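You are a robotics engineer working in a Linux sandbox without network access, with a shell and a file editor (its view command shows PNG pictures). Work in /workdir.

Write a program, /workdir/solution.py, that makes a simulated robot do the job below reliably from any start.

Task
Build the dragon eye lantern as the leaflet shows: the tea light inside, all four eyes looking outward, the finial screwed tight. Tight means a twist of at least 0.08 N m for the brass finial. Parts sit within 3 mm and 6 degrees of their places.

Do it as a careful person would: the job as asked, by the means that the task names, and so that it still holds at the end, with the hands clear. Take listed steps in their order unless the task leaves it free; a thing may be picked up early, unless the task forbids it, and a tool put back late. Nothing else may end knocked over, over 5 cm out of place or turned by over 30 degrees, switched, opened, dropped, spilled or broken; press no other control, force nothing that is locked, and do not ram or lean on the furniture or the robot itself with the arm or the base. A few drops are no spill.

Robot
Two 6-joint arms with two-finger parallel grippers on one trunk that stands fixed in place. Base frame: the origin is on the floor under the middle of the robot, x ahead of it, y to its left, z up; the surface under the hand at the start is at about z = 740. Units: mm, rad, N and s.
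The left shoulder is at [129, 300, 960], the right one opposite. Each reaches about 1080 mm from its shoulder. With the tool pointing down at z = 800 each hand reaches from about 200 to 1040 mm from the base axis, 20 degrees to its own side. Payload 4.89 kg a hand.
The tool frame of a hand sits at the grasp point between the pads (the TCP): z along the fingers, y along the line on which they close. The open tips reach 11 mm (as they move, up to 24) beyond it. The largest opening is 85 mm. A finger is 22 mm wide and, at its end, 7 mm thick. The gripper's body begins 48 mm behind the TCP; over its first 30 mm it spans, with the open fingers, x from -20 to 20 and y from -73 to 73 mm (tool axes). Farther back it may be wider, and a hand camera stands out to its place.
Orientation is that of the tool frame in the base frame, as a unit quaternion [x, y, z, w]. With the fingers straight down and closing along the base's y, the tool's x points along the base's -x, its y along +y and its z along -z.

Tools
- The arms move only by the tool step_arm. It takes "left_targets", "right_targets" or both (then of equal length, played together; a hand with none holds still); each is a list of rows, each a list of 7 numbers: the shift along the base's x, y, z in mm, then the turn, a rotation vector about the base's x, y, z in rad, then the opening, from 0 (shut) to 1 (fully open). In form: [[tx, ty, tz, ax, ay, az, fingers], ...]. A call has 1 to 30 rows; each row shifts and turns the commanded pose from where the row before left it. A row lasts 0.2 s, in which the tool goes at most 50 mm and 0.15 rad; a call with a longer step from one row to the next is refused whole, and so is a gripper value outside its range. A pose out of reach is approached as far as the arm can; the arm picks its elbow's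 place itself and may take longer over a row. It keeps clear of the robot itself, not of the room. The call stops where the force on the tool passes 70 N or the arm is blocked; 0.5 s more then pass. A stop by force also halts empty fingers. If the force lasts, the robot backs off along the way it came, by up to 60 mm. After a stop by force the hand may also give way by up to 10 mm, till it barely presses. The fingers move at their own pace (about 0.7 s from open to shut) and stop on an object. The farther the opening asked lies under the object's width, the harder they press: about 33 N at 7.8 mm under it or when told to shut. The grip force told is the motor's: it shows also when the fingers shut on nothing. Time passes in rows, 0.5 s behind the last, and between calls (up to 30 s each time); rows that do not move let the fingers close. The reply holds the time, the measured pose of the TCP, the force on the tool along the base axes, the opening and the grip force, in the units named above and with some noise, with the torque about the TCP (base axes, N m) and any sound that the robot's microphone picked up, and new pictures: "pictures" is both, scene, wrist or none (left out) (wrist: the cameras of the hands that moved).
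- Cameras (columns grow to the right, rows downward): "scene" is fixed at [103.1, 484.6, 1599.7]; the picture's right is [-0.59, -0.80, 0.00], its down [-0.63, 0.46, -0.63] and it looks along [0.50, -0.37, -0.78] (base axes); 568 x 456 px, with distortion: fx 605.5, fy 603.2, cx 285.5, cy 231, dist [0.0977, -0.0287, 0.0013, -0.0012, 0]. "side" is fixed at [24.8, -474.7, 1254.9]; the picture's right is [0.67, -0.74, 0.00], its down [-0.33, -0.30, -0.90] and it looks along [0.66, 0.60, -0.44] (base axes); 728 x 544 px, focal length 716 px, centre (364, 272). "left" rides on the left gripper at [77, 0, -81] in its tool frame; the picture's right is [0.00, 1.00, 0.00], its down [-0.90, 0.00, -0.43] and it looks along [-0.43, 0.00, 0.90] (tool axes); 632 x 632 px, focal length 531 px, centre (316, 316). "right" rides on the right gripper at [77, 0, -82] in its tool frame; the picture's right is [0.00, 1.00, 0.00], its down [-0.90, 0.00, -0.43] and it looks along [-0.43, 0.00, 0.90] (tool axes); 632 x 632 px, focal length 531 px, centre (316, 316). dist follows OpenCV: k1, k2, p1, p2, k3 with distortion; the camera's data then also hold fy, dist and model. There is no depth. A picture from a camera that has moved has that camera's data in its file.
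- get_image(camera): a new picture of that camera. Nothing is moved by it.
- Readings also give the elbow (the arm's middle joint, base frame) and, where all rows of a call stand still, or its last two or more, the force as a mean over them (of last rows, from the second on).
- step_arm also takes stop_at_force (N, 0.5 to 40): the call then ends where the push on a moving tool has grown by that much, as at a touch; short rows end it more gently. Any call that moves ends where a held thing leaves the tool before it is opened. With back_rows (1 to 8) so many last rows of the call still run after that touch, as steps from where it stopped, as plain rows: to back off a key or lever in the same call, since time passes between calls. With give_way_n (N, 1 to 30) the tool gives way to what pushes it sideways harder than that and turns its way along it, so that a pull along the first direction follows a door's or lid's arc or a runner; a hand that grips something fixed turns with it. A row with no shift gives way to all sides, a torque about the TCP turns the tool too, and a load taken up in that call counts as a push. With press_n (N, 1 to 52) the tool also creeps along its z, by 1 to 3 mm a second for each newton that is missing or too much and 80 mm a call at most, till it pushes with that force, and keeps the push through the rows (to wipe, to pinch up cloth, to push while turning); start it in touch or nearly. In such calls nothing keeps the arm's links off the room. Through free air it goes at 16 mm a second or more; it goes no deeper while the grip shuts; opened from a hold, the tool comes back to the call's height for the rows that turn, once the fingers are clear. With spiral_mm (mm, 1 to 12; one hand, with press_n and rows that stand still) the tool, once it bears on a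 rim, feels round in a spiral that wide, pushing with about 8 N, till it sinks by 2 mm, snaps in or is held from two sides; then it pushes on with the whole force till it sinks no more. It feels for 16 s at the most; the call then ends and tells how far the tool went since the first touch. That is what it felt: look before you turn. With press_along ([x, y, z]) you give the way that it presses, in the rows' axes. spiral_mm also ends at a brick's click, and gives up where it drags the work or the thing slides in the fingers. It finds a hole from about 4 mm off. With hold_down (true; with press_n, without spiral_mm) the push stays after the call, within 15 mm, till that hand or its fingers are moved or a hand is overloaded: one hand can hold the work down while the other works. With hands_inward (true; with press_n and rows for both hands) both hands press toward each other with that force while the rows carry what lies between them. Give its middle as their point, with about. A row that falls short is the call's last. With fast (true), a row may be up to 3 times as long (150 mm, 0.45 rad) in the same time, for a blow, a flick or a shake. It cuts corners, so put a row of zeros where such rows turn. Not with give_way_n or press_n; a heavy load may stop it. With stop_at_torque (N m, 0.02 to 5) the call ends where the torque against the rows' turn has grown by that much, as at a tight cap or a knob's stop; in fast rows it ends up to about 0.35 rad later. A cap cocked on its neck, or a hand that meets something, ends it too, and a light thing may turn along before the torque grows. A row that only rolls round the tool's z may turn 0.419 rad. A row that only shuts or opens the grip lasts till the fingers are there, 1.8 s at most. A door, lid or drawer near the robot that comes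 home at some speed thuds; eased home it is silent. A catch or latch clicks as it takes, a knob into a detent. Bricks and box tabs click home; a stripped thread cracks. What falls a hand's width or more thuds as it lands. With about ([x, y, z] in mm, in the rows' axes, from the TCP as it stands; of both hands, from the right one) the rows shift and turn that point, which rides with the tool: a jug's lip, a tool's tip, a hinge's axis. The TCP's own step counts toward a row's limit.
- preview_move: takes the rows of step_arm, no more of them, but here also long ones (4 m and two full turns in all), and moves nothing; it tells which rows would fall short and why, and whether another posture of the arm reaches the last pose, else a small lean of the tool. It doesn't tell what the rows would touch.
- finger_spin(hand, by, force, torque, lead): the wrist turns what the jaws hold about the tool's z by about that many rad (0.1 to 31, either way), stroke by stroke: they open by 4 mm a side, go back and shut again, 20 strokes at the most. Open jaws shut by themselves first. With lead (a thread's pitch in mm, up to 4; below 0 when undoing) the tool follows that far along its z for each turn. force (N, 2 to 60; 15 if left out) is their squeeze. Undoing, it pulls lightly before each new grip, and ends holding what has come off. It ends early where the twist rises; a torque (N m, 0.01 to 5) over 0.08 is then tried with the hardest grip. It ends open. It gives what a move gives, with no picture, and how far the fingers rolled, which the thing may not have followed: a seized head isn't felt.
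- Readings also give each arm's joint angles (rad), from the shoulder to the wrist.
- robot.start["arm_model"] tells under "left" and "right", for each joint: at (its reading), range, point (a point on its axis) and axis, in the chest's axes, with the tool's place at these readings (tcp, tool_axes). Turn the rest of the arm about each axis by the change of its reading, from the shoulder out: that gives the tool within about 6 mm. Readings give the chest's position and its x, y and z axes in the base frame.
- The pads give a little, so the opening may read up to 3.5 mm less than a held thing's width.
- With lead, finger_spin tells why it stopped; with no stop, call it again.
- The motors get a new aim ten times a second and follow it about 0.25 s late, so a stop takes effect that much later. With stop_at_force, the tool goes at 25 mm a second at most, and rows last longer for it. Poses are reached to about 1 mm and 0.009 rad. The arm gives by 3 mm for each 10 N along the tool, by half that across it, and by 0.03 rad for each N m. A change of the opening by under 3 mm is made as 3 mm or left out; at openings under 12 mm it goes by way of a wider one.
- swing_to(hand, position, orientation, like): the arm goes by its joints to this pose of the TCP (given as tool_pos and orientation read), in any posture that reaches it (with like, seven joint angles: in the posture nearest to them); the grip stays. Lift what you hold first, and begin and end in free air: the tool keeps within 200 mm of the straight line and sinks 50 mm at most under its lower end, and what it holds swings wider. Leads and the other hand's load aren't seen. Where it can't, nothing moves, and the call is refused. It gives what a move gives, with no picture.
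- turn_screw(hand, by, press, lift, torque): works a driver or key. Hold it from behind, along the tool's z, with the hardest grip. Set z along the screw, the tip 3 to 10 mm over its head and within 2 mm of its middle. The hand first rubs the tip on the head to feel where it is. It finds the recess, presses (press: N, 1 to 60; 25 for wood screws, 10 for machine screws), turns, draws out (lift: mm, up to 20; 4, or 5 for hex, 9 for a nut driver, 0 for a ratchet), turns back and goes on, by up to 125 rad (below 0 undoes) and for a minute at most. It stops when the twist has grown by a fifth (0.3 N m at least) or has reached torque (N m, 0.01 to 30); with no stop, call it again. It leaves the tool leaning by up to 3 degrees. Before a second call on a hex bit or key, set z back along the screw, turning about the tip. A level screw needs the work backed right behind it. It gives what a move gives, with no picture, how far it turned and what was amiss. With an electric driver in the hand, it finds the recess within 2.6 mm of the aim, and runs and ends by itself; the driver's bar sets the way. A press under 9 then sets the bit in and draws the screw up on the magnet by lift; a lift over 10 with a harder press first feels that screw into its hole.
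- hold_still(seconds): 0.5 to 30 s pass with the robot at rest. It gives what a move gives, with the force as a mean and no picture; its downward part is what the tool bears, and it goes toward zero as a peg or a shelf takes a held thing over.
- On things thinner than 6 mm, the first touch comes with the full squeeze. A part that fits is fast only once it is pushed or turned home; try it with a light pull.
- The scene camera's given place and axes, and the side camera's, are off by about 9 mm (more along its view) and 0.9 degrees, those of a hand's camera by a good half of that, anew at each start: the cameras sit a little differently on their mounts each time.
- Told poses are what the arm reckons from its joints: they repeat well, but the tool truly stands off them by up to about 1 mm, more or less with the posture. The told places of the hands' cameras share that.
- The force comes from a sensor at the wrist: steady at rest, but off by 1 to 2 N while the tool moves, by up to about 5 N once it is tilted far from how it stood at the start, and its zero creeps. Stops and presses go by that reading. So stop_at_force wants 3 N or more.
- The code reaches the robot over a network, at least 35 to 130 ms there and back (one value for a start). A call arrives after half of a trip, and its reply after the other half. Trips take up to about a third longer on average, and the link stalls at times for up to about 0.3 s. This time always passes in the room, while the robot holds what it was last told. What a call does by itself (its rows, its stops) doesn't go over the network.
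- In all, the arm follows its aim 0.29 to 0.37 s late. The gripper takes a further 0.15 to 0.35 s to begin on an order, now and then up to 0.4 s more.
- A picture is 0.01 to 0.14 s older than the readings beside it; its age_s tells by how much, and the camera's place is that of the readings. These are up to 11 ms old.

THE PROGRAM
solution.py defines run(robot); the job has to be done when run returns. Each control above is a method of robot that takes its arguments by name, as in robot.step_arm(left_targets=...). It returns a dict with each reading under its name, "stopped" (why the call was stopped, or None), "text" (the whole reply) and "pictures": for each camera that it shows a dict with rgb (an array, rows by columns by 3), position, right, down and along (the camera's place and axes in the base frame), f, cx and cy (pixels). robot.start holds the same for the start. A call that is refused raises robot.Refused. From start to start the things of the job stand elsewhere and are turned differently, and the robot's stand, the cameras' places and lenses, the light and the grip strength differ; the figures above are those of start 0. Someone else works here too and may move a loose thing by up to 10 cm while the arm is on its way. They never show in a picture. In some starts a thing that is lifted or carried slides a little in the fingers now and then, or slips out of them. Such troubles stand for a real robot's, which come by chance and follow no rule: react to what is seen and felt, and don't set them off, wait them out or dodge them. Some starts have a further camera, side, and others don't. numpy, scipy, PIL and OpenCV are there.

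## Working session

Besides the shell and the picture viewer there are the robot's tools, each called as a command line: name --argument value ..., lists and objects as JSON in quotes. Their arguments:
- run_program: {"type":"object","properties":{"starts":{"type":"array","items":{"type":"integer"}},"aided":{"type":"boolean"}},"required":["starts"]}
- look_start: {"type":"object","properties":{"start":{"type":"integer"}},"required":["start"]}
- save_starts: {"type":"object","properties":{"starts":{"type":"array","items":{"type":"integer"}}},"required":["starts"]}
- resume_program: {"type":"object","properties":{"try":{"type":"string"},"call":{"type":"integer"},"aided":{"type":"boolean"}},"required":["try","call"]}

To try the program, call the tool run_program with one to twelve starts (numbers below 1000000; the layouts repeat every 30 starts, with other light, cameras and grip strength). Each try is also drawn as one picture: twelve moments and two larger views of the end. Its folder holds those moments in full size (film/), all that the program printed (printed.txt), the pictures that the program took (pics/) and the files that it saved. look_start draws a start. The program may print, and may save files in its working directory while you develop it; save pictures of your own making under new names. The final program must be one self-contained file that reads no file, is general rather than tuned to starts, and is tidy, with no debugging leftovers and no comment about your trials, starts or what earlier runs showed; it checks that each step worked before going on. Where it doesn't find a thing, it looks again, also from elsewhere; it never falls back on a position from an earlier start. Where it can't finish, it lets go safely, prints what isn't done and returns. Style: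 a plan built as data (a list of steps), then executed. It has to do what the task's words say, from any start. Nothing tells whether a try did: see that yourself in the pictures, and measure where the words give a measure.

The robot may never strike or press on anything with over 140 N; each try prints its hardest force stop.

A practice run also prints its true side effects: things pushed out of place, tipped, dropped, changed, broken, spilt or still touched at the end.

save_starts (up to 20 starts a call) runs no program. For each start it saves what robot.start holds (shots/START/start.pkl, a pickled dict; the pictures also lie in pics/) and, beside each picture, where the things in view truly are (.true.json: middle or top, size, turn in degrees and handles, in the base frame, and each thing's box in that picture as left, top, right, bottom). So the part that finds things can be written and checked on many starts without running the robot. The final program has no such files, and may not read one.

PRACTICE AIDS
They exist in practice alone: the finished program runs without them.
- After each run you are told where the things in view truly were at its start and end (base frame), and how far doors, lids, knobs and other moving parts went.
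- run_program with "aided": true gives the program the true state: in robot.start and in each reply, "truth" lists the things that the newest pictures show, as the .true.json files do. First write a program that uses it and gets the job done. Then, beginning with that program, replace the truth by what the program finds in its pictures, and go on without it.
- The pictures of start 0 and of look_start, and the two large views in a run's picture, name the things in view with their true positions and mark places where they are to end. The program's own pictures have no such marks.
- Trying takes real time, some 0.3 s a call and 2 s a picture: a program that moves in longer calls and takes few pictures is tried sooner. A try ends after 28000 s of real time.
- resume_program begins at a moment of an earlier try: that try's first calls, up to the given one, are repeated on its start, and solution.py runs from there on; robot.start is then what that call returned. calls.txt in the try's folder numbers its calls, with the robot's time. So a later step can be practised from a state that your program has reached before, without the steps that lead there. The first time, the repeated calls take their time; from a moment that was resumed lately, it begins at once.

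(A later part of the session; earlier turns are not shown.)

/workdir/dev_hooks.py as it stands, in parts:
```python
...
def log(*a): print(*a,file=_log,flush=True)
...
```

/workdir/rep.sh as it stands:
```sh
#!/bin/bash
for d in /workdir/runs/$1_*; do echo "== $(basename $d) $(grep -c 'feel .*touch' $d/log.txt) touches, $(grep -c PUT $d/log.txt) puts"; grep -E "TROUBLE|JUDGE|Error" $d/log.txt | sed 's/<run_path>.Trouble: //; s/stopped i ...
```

run_program --starts '[0,1,5,6,7,8,9,10]' --aided true

```text
start 0: the program ran to its end; ended at 775 s after 359 calls; force stops 0; side effects: none; picture: runs/024_start0/film.png
truly, at the start (base frame, mm): lantern base middle [653.0, 230.0, 754.0], turned -180.0 degrees; electric tea light middle [467.0, -157.0, 761.0], turned -5.0 degrees; grooved post middle [457.0, 61.0, 802.0], turned -85.0 degrees; eye pane middle [529.0, 386.0, 793.0], turned -87.0 degrees; grooved post middle [505.0, 65.0, 802.0], turned -85.0 degrees; eye pane middle [579.0, 388.0, 793.0], turned -87.0 degrees; grooved post middle [553.0, 70.0, 802.0], turned -85.0 degrees; eye pane middle [629.0, 390.0, 793.0], turned -87.0 degrees; grooved post middle [600.0, 74.0, 802.0], turned -85.0 degrees; eye pane middle [679.0, 393.0, 793.0], turned -87.0 degrees; lantern roof middle [607.0, -147.0, 772.0], turned 51.0 degrees; brass finial middle [511.0, 210.0, 755.0], turned 28.0 degrees; post holder middle [529.0, 67.0, 753.0], turned -85.0 degrees; pane holder middle [610.0, 389.0, 753.0], turned -87.0 degrees; leaflet middle [858.0, 178.0, 873.0], turned -86.0 degrees; spacer pillar middle [580.0, -315.0, 776.0], turned -90.0 degrees
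truly, at the end (base frame, mm): lantern base middle [653.0, 230.0, 754.0], turned 180.0 degrees; grooved post middle [611.0, 272.0, 802.0], turned -90.0 degrees; eye pane middle [653.0, 184.0, 809.0], turned 0.0 degrees; grooved post middle [696.0, 188.0, 802.0], turned -90.0 degrees; grooved post middle [611.0, 188.0, 802.0], turned -91.0 degrees; eye pane middle [608.0, 231.0, 809.0], turned -90.0 degrees; lantern roof middle [654.0, 230.0, 876.0], turned 90.0 degrees; brass finial middle [654.0, 230.0, 914.0], turned 29.0 degrees; leaflet middle [858.0, 178.0, 873.0], turned -86.0 degrees; pane holder middle [609.0, 389.0, 753.0], turned -88.0 degrees; post holder middle [529.0, 67.0, 753.0], turned -85.0 degrees; thick washer middle [528.0, -444.0, 759.0], turned -90.0 degrees; thick washer middle [528.0, -398.0, 759.0], turned -90.0 degrees; centring pin middle [580.0, -435.0, 768.0], turned -90.0 degrees; bridge bar middle [475.0, -620.0, 744.0], turned -88.0 degrees; nylon bush middle [528.0, -352.0, 761.0], turned -90.0 degrees
The lantern is built; the finial took a twist of 0.20 N m.

start 1: the program ran to its end; ended at 806 s after 370 calls; force stops 0; side effects: none; picture: runs/024_start1/film.png
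truly, at the start (base frame, mm): lantern base middle [580.0, 144.0, 754.0], turned -27.0 degrees; electric tea light middle [509.0, -61.0, 761.0], turned 27.0 degrees; grooved post middle [586.0, -13.0, 802.0], turned -85.0 degrees; eye pane middle [514.0, 324.0, 793.0], turned -87.0 degrees; grooved post middle [633.0, -9.0, 802.0], turned -85.0 degrees; eye pane middle [563.0, 326.0, 793.0], turned -87.0 degrees; grooved post middle [681.0, -5.0, 802.0], turned -85.0 degrees; eye pane middle [613.0, 329.0, 793.0], turned -87.0 degrees; grooved post middle [729.0, 0.0, 802.0], turned -85.0 degrees; eye pane middle [663.0, 331.0, 793.0], turned -87.0 degrees; lantern roof middle [603.0, -173.0, 772.0], turned -95.0 degrees; brass finial middle [719.0, 139.0, 755.0], turned -41.0 degrees; pane holder middle [594.0, 328.0, 753.0], turned -87.0 degrees; post holder middle [657.0, -7.0, 753.0], turned -85.0 degrees; nylon bush middle [578.0, -356.0, 761.0], turned -90.0 degrees
truly, at the end (base frame, mm): lantern base middle [580.0, 144.0, 754.0], turned -27.0 degrees; grooved post middle [598.0, 88.0, 802.0], turned -116.0 degrees; eye pane middle [559.0, 103.0, 809.0], turned -27.0 degrees; grooved post middle [523.0, 125.0, 802.0], turned -117.0 degrees; grooved post middle [636.0, 163.0, 802.0], turned -117.0 degrees; eye pane middle [621.0, 123.0, 809.0], turned 63.0 degrees; lantern roof middle [580.0, 144.0, 877.0], turned -117.0 degrees; brass finial middle [580.0, 144.0, 914.0], turned 4.0 degrees; post holder middle [657.0, -7.0, 753.0], turned -85.0 degrees; pane holder middle [594.0, 328.0, 753.0], turned -87.0 degrees; leaflet middle [964.0, 85.0, 873.0], turned -99.0 degrees; thick washer middle [578.0, -494.0, 759.0], turned -90.0 degrees; thick washer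 middle [578.0, -448.0, 759.0], turned -90.0 degrees; nylon bush middle [578.0, -402.0, 761.0], turned -90.0 degrees; nylon bush middle [578.0, -356.0, 761.0], turned -90.0 degrees; centring pin middle [630.0, -485.0, 768.0], turned -90.0 degrees
Trouble: the roof does not sit right in the fingers.
Trouble: the roof does not sit right in the fingers.
The lantern is built; the finial took a twist of 0.17 N m.

start 5: the program ran to its end; ended at 831 s after 410 calls; force stops 0; side effects: none; picture: runs/024_start5/film.png
truly, at the start (base frame, mm): lantern base middle [532.0, 196.0, 754.0], turned -173.0 degrees; electric tea light middle [681.0, 69.0, 761.0], turned 97.0 degrees; grooved post middle [461.0, 5.0, 802.0], turned -79.0 degrees; eye pane middle [495.0, 437.0, 793.0], turned -114.0 degrees; grooved post middle [508.0, 14.0, 802.0], turned -79.0 degrees; eye pane middle [540.0, 417.0, 793.0], turned -114.0 degrees; grooved post middle [555.0, 23.0, 802.0], turned -79.0 degrees; eye pane middle [586.0, 396.0, 793.0], turned -114.0 degrees; grooved post middle [602.0, 32.0, 802.0], turned -79.0 degrees; eye pane middle [632.0, 376.0, 793.0], turned -114.0 degrees; lantern roof middle [649.0, -165.0, 772.0], turned 68.0 degrees; brass finial middle [429.0, 199.0, 755.0], turned 0.0 degrees; pane holder middle [568.0, 404.0, 753.0], turned -114.0 degrees; post holder middle [531.0, 19.0, 753.0], turned -79.0 degrees; spacer pillar middle [530.0, -315.0, 776.0], turned -90.0 degrees; leaflet middle [877.0, 149.0, 873.0], turned -85.0 degrees
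truly, at the end (base frame, mm): lantern base middle [532.0, 197.0, 754.0], turned -173.0 degrees; grooved post middle [486.0, 233.0, 802.0], turned -83.0 degrees; grooved post middle [579.0, 160.0, 802.0], turned -83.0 degrees; eye pane middle [539.0, 151.0, 809.0], turned 7.0 degrees; grooved post middle [496.0, 150.0, 802.0], turned -83.0 degrees; eye pane middle [487.0, 191.0, 809.0], turned -83.0 degrees; lantern roof middle [533.0, 197.0, 877.0], turned 97.0 degrees; brass finial middle [768.0, 474.0, 749.0], turned 37.0 degrees; pane holder middle [568.0, 404.0, 753.0], turned -114.0 degrees; leaflet middle [877.0, 149.0, 873.0], turned -85.0 degrees; thick washer middle [478.0, -444.0, 759.0], turned -90.0 degrees; thick washer middle [478.0, -398.0, 759.0], turned -90.0 degrees; centring pin middle [530.0, -435.0, 768.0], turned -90.0 degrees; nylon bush middle [478.0, -352.0, 761.0], turned -90.0 degrees; spacer pillar middle [530.0, -375.0, 776.0], turned -90.0 degrees; bridge bar middle [425.0, -620.0, 744.0], turned -88.0 degrees
Trouble: the finial is not where it was.
Trouble: the finial is not where it was.
Trouble: the finial is not where it was.
Trouble: the finial is not where it was.
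Trouble: the finial is not where it was.
Trouble: the finial is not where it was.
Trouble: the finial is not where it was.
Trouble: the finial is not where it was.
Trouble: the finial is not where it was.
Trouble: the finial is not where it was.
Trouble: the finial does not sit right in the fingers.
Trouble: the finial is not where it was.
Not done: finial

start 6: the program ran to its end; ended at 921 s after 396 calls; force stops 0; side effects: none; picture: runs/024_start6/film.png
truly, at the start (base frame, mm): lantern base middle [554.0, 111.0, 754.0], turned 159.0 degrees; electric tea light middle [482.0, -194.0, 761.0], turned -114.0 degrees; grooved post middle [511.0, -45.0, 802.0], turned -85.0 degrees; eye pane middle [500.0, 279.0, 793.0], turned -67.0 degrees; grooved post middle [559.0, -41.0, 802.0], turned -85.0 degrees; eye pane middle [546.0, 299.0, 793.0], turned -67.0 degrees; grooved post middle [607.0, -36.0, 802.0], turned -85.0 degrees; eye pane middle [591.0, 319.0, 793.0], turned -67.0 degrees; grooved post middle [655.0, -32.0, 802.0], turned -85.0 degrees; eye pane middle [637.0, 339.0, 793.0], turned -67.0 degrees; lantern roof middle [621.0, -169.0, 772.0], turned 176.0 degrees; brass finial middle [498.0, 436.0, 755.0], turned 103.0 degrees; post holder middle [583.0, -38.0, 753.0], turned -85.0 degrees; leaflet middle [826.0, 90.0, 873.0], turned -95.0 degrees; pane holder middle [574.0, 311.0, 753.0], turned -67.0 degrees; spacer pillar middle [580.0, -365.0, 776.0], turned -90.0 degrees
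truly, at the end (base frame, mm): lantern base middle [554.0, 111.0, 754.0], turned 159.0 degrees; grooved post middle [578.0, 57.0, 802.0], turned -112.0 degrees; eye pane middle [537.0, 69.0, 809.0], turned -21.0 degrees; grooved post middle [500.0, 87.0, 802.0], turned -112.0 degrees; grooved post middle [530.0, 165.0, 802.0], turned -111.0 degrees; eye pane middle [512.0, 128.0, 809.0], turned -112.0 degrees; lantern roof middle [554.0, 111.0, 876.0], turned 158.0 degrees; brass finial middle [554.0, 111.0, 914.0], turned 59.0 degrees; post holder middle [583.0, -38.0, 753.0], turned -85.0 degrees; pane holder middle [574.0, 311.0, 753.0], turned -67.0 degrees; leaflet middle [826.0, 90.0, 873.0], turned -95.0 degrees; thick washer middle [528.0, -494.0, 759.0], turned -90.0 degrees; thick washer middle [528.0, -448.0, 759.0], turned -90.0 degrees; nylon bush middle [528.0, -402.0, 761.0], turned -90.0 degrees; centring pin middle [580.0, -485.0, 768.0], turned -90.0 degrees; spacer pillar middle [580.0, -425.0, 776.0], turned -90.0 degrees
Trouble: the pane does not go in.
Trouble: the finial slipped out of the fingers.
The lantern is built; the finial took a twist of 0.27 N m.

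start 7: the program ran to its end; ended at 873 s after 445 calls; force stops 0; side effects: none; picture: runs/024_start7/film.png
truly, at the start (base frame, mm): lantern base middle [650.0, 119.0, 754.0], turned -122.0 degrees; electric tea light middle [698.0, -86.0, 761.0], turned 126.0 degrees; grooved post middle [481.0, -31.0, 802.0], turned -95.0 degrees; eye pane middle [556.0, 321.0, 793.0], turned -78.0 degrees; grooved post middle [529.0, -35.0, 802.0], turned -95.0 degrees; eye pane middle [605.0, 331.0, 793.0], turned -78.0 degrees; grooved post middle [576.0, -39.0, 802.0], turned -95.0 degrees; eye pane middle [654.0, 342.0, 793.0], turned -78.0 degrees; grooved post middle [624.0, -43.0, 802.0], turned -95.0 degrees; eye pane middle [703.0, 352.0, 793.0], turned -78.0 degrees; lantern roof middle [638.0, -234.0, 772.0], turned -152.0 degrees; brass finial middle [504.0, 157.0, 755.0], turned -80.0 degrees; pane holder middle [635.0, 338.0, 753.0], turned -78.0 degrees; post holder middle [552.0, -37.0, 753.0], turned -95.0 degrees; spacer pillar middle [530.0, -365.0, 776.0], turned -90.0 degrees; nylon bush middle [478.0, -356.0, 761.0], turned -90.0 degrees
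truly, at the end (base frame, mm): lantern base middle [650.0, 119.0, 754.0], turned -122.0 degrees; grooved post middle [663.0, 61.0, 802.0], turned -123.0 degrees; eye pane middle [625.0, 80.0, 809.0], turned -32.0 degrees; grooved post middle [592.0, 106.0, 802.0], turned -122.0 degrees; grooved post middle [708.0, 133.0, 802.0], turned -122.0 degrees; eye pane middle [688.0, 95.0, 809.0], turned 58.0 degrees; lantern roof middle [650.0, 119.0, 876.0], turned -122.0 degrees; brass finial middle [650.0, 119.0, 914.0], turned -60.0 degrees; leaflet middle [879.0, 120.0, 873.0], turned -86.0 degrees; post holder middle [552.0, -37.0, 753.0], turned -95.0 degrees; pane holder middle [636.0, 337.0, 753.0], turned -77.0 degrees; thick washer middle [478.0, -494.0, 759.0], turned -90.0 degrees; thick washer middle [478.0, -448.0, 759.0], turned -90.0 degrees; nylon bush middle [478.0, -402.0, 761.0], turned -90.0 degrees; centring pin middle [530.0, -485.0, 768.0], turned -90.0 degrees; spacer pillar middle [530.0, -425.0, 776.0], turned -90.0 degrees
The lantern is built; the finial took a twist of 0.20 N m.

start 8: the program ran to its end; ended at 1074 s after 554 calls; force stops 0; side effects: none; picture: runs/024_start8/film.png
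truly, at the start (base frame, mm): lantern base middle [680.0, 147.0, 754.0], turned -73.0 degrees; electric tea light middle [518.0, 54.0, 761.0], turned -107.0 degrees; grooved post middle [589.0, 25.0, 802.0], turned -89.0 degrees; eye pane middle [502.0, 393.0, 793.0], turned -90.0 degrees; grooved post middle [637.0, 25.0, 802.0], turned -89.0 degrees; eye pane middle [552.0, 394.0, 793.0], turned -90.0 degrees; grooved post middle [685.0, 25.0, 802.0], turned -89.0 degrees; eye pane middle [602.0, 394.0, 793.0], turned -90.0 degrees; grooved post middle [733.0, 26.0, 802.0], turned -89.0 degrees; eye pane middle [652.0, 394.0, 793.0], turned -90.0 degrees; lantern roof middle [667.0, -139.0, 772.0], turned 180.0 degrees; brass finial middle [816.0, 274.0, 755.0], turned 110.0 degrees; post holder middle [661.0, 25.0, 753.0], turned -89.0 degrees; pane holder middle [583.0, 394.0, 753.0], turned -90.0 degrees; spacer pillar middle [630.0, -315.0, 776.0], turned -90.0 degrees; nylon bush middle [578.0, -306.0, 761.0], turned -90.0 degrees
truly, at the end (base frame, mm): lantern base middle [680.0, 146.0, 754.0], turned -73.0 degrees; grooved post middle [628.0, 175.0, 802.0], turned -74.0 degrees; grooved post middle [732.0, 118.0, 802.0], turned -74.0 degrees; eye pane middle [693.0, 102.0, 809.0], turned 17.0 degrees; grooved post middle [652.0, 94.0, 802.0], turned -73.0 degrees; eye pane middle [636.0, 133.0, 809.0], turned -73.0 degrees; lantern roof middle [680.0, 146.0, 876.0], turned -163.0 degrees; brass finial middle [680.0, 146.0, 914.0], turned 98.0 degrees; post holder middle [661.0, 25.0, 753.0], turned -89.0 degrees; leaflet middle [981.0, 124.0, 873.0], turned -87.0 degrees; pane holder middle [583.0, 394.0, 753.0], turned -89.0 degrees; thick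 washer middle [578.0, -444.0, 759.0], turned -90.0 degrees; thick washer middle [578.0, -398.0, 759.0], turned -90.0 degrees; bridge bar middle [525.0, -620.0, 744.0], turned -88.0 degrees; nylon bush middle [578.0, -352.0, 761.0], turned -90.0 degrees; centring pin middle [630.0, -435.0, 768.0], turned -90.0 degrees
Trouble: the pane does not sit right in the fingers.
Trouble: the pane is not where it was.
The lantern is built; the finial took a twist of 0.20 N m.

start 9: the program ran to its end; ended at 951 s after 472 calls; force stops 0; side effects: none; picture: runs/024_start9/film.png
truly, at the start (base frame, mm): lantern base middle [481.0, 170.0, 754.0], turned -66.0 degrees; electric tea light middle [452.0, 0.0, 761.0], turned -98.0 degrees; grooved post middle [528.0, 18.0, 802.0], turned -91.0 degrees; eye pane middle [503.0, 422.0, 793.0], turned -110.0 degrees; grooved post middle [576.0, 18.0, 802.0], turned -91.0 degrees; eye pane middle [550.0, 404.0, 793.0], turned -110.0 degrees; grooved post middle [624.0, 17.0, 802.0], turned -91.0 degrees; eye pane middle [596.0, 387.0, 793.0], turned -110.0 degrees; grooved post middle [672.0, 17.0, 802.0], turned -91.0 degrees; eye pane middle [643.0, 369.0, 793.0], turned -110.0 degrees; lantern roof middle [708.0, -144.0, 772.0], turned -33.0 degrees; brass finial middle [638.0, 255.0, 755.0], turned -45.0 degrees; post holder middle [600.0, 18.0, 753.0], turned -91.0 degrees; pane holder middle [578.0, 394.0, 753.0], turned -110.0 degrees; spacer pillar middle [530.0, -315.0, 776.0], turned -90.0 degrees; nylon bush middle [478.0, -306.0, 761.0], turned -90.0 degrees
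truly, at the end (base frame, mm): lantern base middle [481.0, 169.0, 754.0], turned -66.0 degrees; grooved post middle [426.0, 191.0, 802.0], turned -66.0 degrees; grooved post middle [537.0, 148.0, 802.0], turned -66.0 degrees; eye pane middle [500.0, 128.0, 809.0], turned 24.0 degrees; grooved post middle [460.0, 114.0, 802.0], turned -156.0 degrees; eye pane middle [439.0, 151.0, 809.0], turned -66.0 degrees; lantern roof middle [482.0, 169.0, 877.0], turned 24.0 degrees; brass finial middle [482.0, 169.0, 914.0], turned -26.0 degrees; post holder middle [600.0, 18.0, 753.0], turned -91.0 degrees; pane holder middle [578.0, 393.0, 753.0], turned -111.0 degrees; thick washer middle [478.0, -444.0, 759.0], turned -90.0 degrees; thick washer middle [478.0, -398.0, 759.0], turned -90.0 degrees; centring pin middle [530.0, -435.0, 768.0], turned -90.0 degrees; nylon bush middle [478.0, -352.0, 761.0], turned -90.0 degrees; spacer pillar middle [530.0, -375.0, 776.0], turned -90.0 degrees; bridge bar middle [425.0, -620.0, 744.0], turned -88.0 degrees
Trouble: the pane does not go in.
Trouble: the pane is not where it was.
Trouble: the pane is not where it was.
The lantern is built; the finial took a twist of 0.20 N m.

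start 10: the program ran to its end; ended at 758 s after 343 calls; force stops 0; side effects: none; picture: runs/024_start10/film.png
truly, at the start (base frame, mm): lantern base middle [613.0, 219.0, 754.0], turned -54.0 degrees; electric tea light middle [441.0, 83.0, 761.0], turned -114.0 degrees; grooved post middle [508.0, 86.0, 802.0], turned -93.0 degrees; eye pane middle [422.0, 400.0, 793.0], turned -82.0 degrees; grooved post middle [555.0, 84.0, 802.0], turned -93.0 degrees; eye pane middle [471.0, 407.0, 793.0], turned -82.0 degrees; grooved post middle [603.0, 82.0, 802.0], turned -93.0 degrees; eye pane middle [521.0, 414.0, 793.0], turned -82.0 degrees; grooved post middle [651.0, 79.0, 802.0], turned -93.0 degrees; eye pane middle [570.0, 421.0, 793.0], turned -82.0 degrees; lantern roof middle [588.0, -46.0, 772.0], turned 28.0 degrees; brass finial middle [460.0, 505.0, 755.0], turned -91.0 degrees; pane holder middle [502.0, 411.0, 753.0], turned -82.0 degrees; post holder middle [579.0, 83.0, 753.0], turned -93.0 degrees; leaflet middle [842.0, 116.0, 873.0], turned -81.0 degrees; spacer pillar middle [530.0, -265.0, 776.0], turned -90.0 degrees
truly, at the end (base frame, mm): lantern base middle [613.0, 219.0, 754.0], turned -55.0 degrees; grooved post middle [603.0, 160.0, 802.0], turned -145.0 degrees; grooved post middle [554.0, 229.0, 802.0], turned -54.0 degrees; eye pane middle [576.0, 192.0, 809.0], turned -54.0 degrees; grooved post middle [671.0, 209.0, 802.0], turned -55.0 degrees; eye pane middle [639.0, 181.0, 809.0], turned 36.0 degrees; lantern roof middle [613.0, 218.0, 876.0], turned 125.0 degrees; brass finial middle [613.0, 218.0, 914.0], turned 175.0 degrees; post holder middle [579.0, 83.0, 753.0], turned -93.0 degrees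; leaflet middle [842.0, 116.0, 873.0], turned -81.0 degrees; pane holder middle [501.0, 411.0, 753.0], turned -82.0 degrees; bridge bar middle [425.0, -570.0, 744.0], turned -88.0 degrees; thick washer middle [478.0, -394.0, 759.0], turned -90.0 degrees; centring pin middle [530.0, -385.0, 768.0], turned -90.0 degrees; thick washer middle [478.0, -348.0, 759.0], turned -90.0 degrees; spacer pillar middle [530.0, -325.0, 776.0], turned -90.0 degrees
The lantern is built; the finial took a twist of 0.19 N m.
```

```bash
cd /workdir; ./rep.sh 024
```

```text
== 024_start0 15 touches, 11 puts
      1 JUDGE light 1.1/-0/0, post 1.0/0/0, post 0.0/0/0, post 1.0/0/0, post 0.0/-1/0, pane 1.3/0/0, pane 1.8/0/0, pane 1.8/0/0, pane 1.3/0/0, roof 1.1/0/0, inial 1.4/-0/0 cpu=102
== 024_start1 13 touches, 13 puts
      1 TROUBLE the roof does not sit right in the fingers n504 e0.37 c0.99 BAD
      1 TROUBLE the roof does not sit right in the fingers n508 e0.33 c0.96 BAD
      1 JUDGE light 1.1/0/0, post 0.6/1/0, post 0.8/0/0, post 0.8/0/0, post 0.6/0/0, pane 1.8/0/0, pane 1.6/0/0, pane 1.9/0/0, pane 1.8/0/0, roof 0.5/0/0, inial 1.0/0/0 cpu=82
== 024_start10 12 touches, 11 puts
      1 JUDGE light 1.1/0/0, post 0.6/-0/0, post 0.6/-0/0, post 0.6/1/0, post 0.6/0/0, pane 1.0/0/0, pane 1.0/0/0, pane 1.8/1/0, pane 1.9/1/0, roof 1.1/0/0, inial 1.4/-0/0 cpu=95
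== 024_start5 14 touches, 11 puts
      1 TROUBLE the finial is not where it was n77 e0.11 c0.00 BAD
      1 TROUBLE the finial is not where it was n121 e0.38 c0.81 BAD
      1 TROUBLE the finial is not where it was n121 e0.37 c0.80 BAD
      1 TROUBLE the finial is not where it was n121 e0.41 c0.79 BAD
      1 TROUBLE the finial is not where it was n121 e0.36 c0.80 BAD
      1 TROUBLE the finial is not where it was n121 e0.36 c0.81 BAD
== 024_start6 19 touches, 14 puts
      1 TROUBLE the pane does not go in n108 e0.75 c0.84
      1 TROUBLE the finial slipped out of the fingers n124 e0.92 c0.94
      1 JUDGE light 0.5/0/0, post 0.3/-1/0, post 0.3/-1/0, post 0.3/-0/0, post 0.3/0/0, pane 1.4/0/0, pane 1.4/0/0, pane 2.1/0/0, pane 1.4/-1/0, roof 0.5/-1/0, inial 1.0/-0/0 cpu=102
== 024_start7 16 touches, 11 puts
      1 JUDGE light 1.1/0/0, post 0.4/-1/0, post 0.4/0/0, post 0.7/0/0, post 0.7/0/0, pane 2.2/0/0, pane 1.6/0/0, pane 0.8/0/0, pane 2.2/0/0, roof 0.5/0/0, inial 1.0/0/0 cpu=112
== 024_start8 27 touches, 13 puts
      1 TROUBLE the pane does not sit right in the fingers n141 e0.39 c0.85 BAD
      1 TROUBLE the pane is not where it was n138 e0.16 c0.00 BAD
      1 JUDGE light 0.5/-0/0, post 0.6/-1/0, post 1.2/-1/0, post 0.5/-1/0, post 0.5/0/0, pane 1.7/0/0, pane 1.7/0/0, pane 1.7/0/0, pane 1.7/0/0, roof 0.5/-0/0, inial 1.0/0/0 cpu=100
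== 024_start9 24 touches, 13 puts
      1 TROUBLE the pane does not go in n81 e0.90 c0.85
      1 TROUBLE the pane is not where it was n152 e0.31 c0.14 BAD
      1 TROUBLE the pane is not where it was n168 e0.17 c0.49 BAD
      1 JUDGE light 0.5/0/0, post 0.6/0/0, post 0.8/0/0, post 0.6/0/0, post 0.5/0/0, pane 1.9/-180/180, pane 2.6/0/0, pane 1.2/0/0, pane 1.6/0/0, roof 1.1/0/0, inial 1.4/-0/0 cpu=87
```

```bash
cd /workdir && cat > lg.sh <<'E'
#!/bin/bash
# lg.sh run_dir from_call to_call : compact log
awk -v a=$2 -v b=$3 '{if (match($0,/call [0-9]+/)) c=substr($0,RSTART+5,RLENGTH-5)+0; if (c>=a && c<=b) print}' /workdir/runs/$1/log.txt | grep -v unseen | sed 's/ t=[0-9.]*//; s/ \[\]$//; s/  */ /g; s/\[ /[/g; s/ \]/]/g; s/<run_path>.Trouble: //' | cut -c1-${4:-170}
E
chmod +x lg.sh; for s in 6 8 9; do echo == $s; grep -E "PICK|feel|TROUBLE|SET|FIND" runs/024_start$s/log.txt | awk '/PICK pane/{f=1} /PICK roof/{f=0} f' | sed 's/ t=[0-9.]*//; s/  */ /g; s/M=.*stop=//; s/PICK pane.*grip/PICK/; s/<run_path>.Trouble: //' | cut -c1-110; done
```

```text
== 6
PICK [ 0. 0. 88.5] rot [0. 0. 0.]
 feel 7N to 846.8 call 145 p=[540. 72.4 856.3] F=[-0.8 -0.4 1.1] row 30 : touch []
PICK [ 0. 0. 88.5] rot [ 0. 0. 180.]
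 feel 7N to 846.8 call 164 p=[569.9 151. 855.8] F=[-0.6 -0.5 0.9] row 30 : touch []
PICK [ 0. 0. 88.5] rot [0. 0. 0.]
 feel 7N to 847.6 call 183 p=[593.5 98.8 856.3] F=[ 0. -1.2 1.3] row 30 : touch []
PICK [ 0. 0. 88.5] rot [0. 0. 0.]
 feel 7N to 844.5 call 202 p=[515.1 125. 855.9] F=[-0.5 -1. 0.6] row 28 : touch []
 feel 8N to 844.3 call 211 p=[515.1 124.7 855.9] F=[-0.1 -0.4 0.7] row 28 : touch []
 feel 9N to 844.2 call 220 p=[515.5 125.3 855.9] F=[-1.1 -0.6 0.5] row 29 : touch []
 feel 10N to 843.9 call 229 p=[513.9 124.4 855.8] F=[ 0.1 -0.3 1. ] row 28 : touch []
 feel 11N to 843.9 call 238 p=[515.5 124.5 855.9] F=[-0.4 -0.5 0.5] row 30 : touch []
 feel 12N to 843.5 call 247 p=[514.1 125.2 855.8] F=[ 0.3 -1. 1. ] row 30 : touch []
TROUBLE the pane does not go in n108 e0.75 c0.84
 feel 5N to 832.7 call 258 p=[501.1 279.9 839.9] F=[ 0.1 -0.9 0.6] row 17 : touch []
PICK [ 0. 0. 88.5] rot [0. 0. 0.]
 feel 7N to 846.6 call 277 p=[515.1 125.2 855.8] F=[ 0.2 -1. 1.3] row 30 : touch []
== 8
PICK [ 0. 0. 88.5] rot [ 0. 0. 180.]
 feel 7N to 847.2 call 164 p=[667.3 186.4 855.7] F=[0.5 0.3 1.1] row 30 : touch []
PICK [ 0. 0. 88.5] rot [0. 0. 0.]
 feel 7N to 848.0 call 183 p=[692.1 106. 864.4] F=[-0.1 -0.4 0.3] row 25 : touch []
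 feel 8N to 848.1 call 192 p=[692.3 105. 864.1] F=[ 0.6 -0.1 0.6] row 26 : touch []
 feel 9N to 848.6 call 201 p=[696.3 107.6 919.9] F=[3.1 1.5 2.4] row 14 : touch []
 feel 10N to 860.3 call 210 p=[690.4 104.9 931.6] F=[ 0.1 -0.1 -0.2] row 14 : touch []
 feel 11N to 859.8 call 219 p=[691.2 105.5 912.5] F=[2.8 0.2 2.1] row 18 : touch []
TROUBLE the pane does not sit right in the fingers n141 e0.39 c0.85 BAD
SET DOWN
 feel 4N to 834.3 call 228 p=[527.7 252.9 837.4] F=[ 0.2 -0.8 -0.2] row 15 : touch []
PICK [ 0. 0. 88.5] rot [0. 0. 0.]
TROUBLE the pane is not where it was n138 e0.16 c0.00 BAD
FIND pane
PICK [-0. 4.54 73.41] rot [-24.69 -24.69 -87.52]
 feel 7N to 879.1 call 258 p=[710. 154.8 879.6] F=[-0.5 0.2 -0.6] None []
PICK [ 0. 0. 88.5] rot [0. 0. 0.]
 feel 7N to 847.2 call 277 p=[691.8 105.8 857.3] F=[-0.5 0.1 0.9] row 30 : touch []
 feel 8N to 847.0 call 286 p=[692.3 105.9 939.7] F=[0.8 0.3 0. ] row 8 : touch []
 feel 9N to 846.9 call 295 p=[693.1 106.8 939.1] F=[0.2 0.1 0.6] row 8 : touch []
 feel 10N to 846.7 call 304 p=[692.4 105.4 856.7] F=[0.4 0.3 0.9] row 30 : touch []
PICK [ 0. 0. 88.5] rot [0. 0. 0.]
 feel 7N to 847.5 call 324 p=[640.2 133.3 860.4] F=[ 0.8 -0.1 1. ] row 27 : touch []
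 feel 8N to 847.7 call 333 p=[639.8 132.9 860.6] F=[ 0.8 -0.6 0.5] row 28 : touch []
 feel 9N to 848.2 call 342 p=[640.5 133. 860.3] F=[ 0.4 -0.2 0.5] row 29 : touch []
 feel 10N to 848.2 call 351 p=[639.4 132. 860.4] F=[ 0.6 -0.6 0.4] row 29 : touch []
 feel 11N to 848.3 call 360 p=[640.5 132.6 860.6] F=[ 0.3 -0.2 0.7] row 29 : touch []
 feel 12N to 848.0 call 369 p=[639.8 134. 860.3] F=[ 0.4 -0.2 1.6] row 30 : touch []
== 9
PICK [ 0. 0. 88.5] rot [ 0. 0. 180.]
 feel 7N to 847.0 call 145 p=[464.5 208.2 857.1] F=[ 0.3 -0.4 -0.1] row 29 : touch []
 feel 8N to 846.2 call 154 p=[464.6 207.4 857.1] F=[ 0. -0.8 -0.6] row 29 : touch []
 feel 9N to 846.2 call 163 p=[464.5 208.5 857.1] F=[ 0. -1.1 0.2] row 29 : touch []
 feel 10N to 846.2 call 172 p=[463.3 206.7 856.8] F=[-0.1 -0.8 0.4] row 30 : touch []
 feel 11N to 846.3 call 181 p=[465.3 207.4 857.3] F=[-0.8 0.1 0.4] row 30 : touch []
 feel 12N to 846.3 call 190 p=[463.7 208.2 857. ] F=[-0.1 0.1 0.2] row 29 : touch []
TROUBLE the pane does not go in n81 e0.90 c0.85
 feel 5N to 831.0 call 201 p=[504. 422. 841.1] F=[ 0.1 -0.4 -0.1] row 14 : touch []
 feel 6N to 831.0 call 210 p=[504.2 421.7 840.9] F=[0.3 0.1 0.8] row 13 : touch []
 feel 7N to 830.9 call 219 p=[504.1 422.5 840.9] F=[0.3 0.9 0.4] row 14 : touch []
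 feel 8N to 830.8 call 228 p=[503.1 421.5 840.8] F=[-0.1 0. 0.6] row 14 : touch []
 feel 9N to 830.9 call 237 p=[504.4 421.6 840.9] F=[0.2 0.3 0.8] row 14 : touch []
 feel 10N to 830.9 call 246 p=[504.1 422.2 841.1] F=[0.6 0.2 0.1] row 15 : touch []
SET DOWN
 feel 4N to 821.0 call 252 p=[660.7 137.9 828.9] F=[-0.7 -0.4 0.4] row 12 : touch []
PICK [ 0. 0. 88.5] rot [ 0. 0. 180.]
TROUBLE the pane is not where it was n152 e0.31 c0.14 BAD
FIND pane
PICK [ 0. 0. 88.5] rot [ 0. 0. 180.]
TROUBLE the pane is not where it was n168 e0.17 c0.49 BAD
FIND pane
PICK [-0. 7.89 73.98] rot [-34.94 -34.94 -84.99]
 feel 7N to 875.9 call 291 p=[508.7 181. 875.4] F=[-0.2 1.1 -3.2] None []
PICK [ 0. 0. 88.5] rot [ 0. 0. 180.]
 feel 7N to 847.8 call 310 p=[463.2 206.8 855.9] F=[0.1 0.4 0.7] row 30 : touch []
PICK [ 0. 0. 88.5] rot [0. 0. 0.]
 feel 7N to 846.5 call 329 p=[497.3 130.9 854.9] F=[-0.1 0. 0. ] row 30 : touch []
PICK [ 0. 0. 88.5] rot [0. 0. 0.]
 feel 7N to 848.2 call 348 p=[442.8 151.7 856.4] F=[-0.2 0.1 -0.4] row 30 : touch []
```

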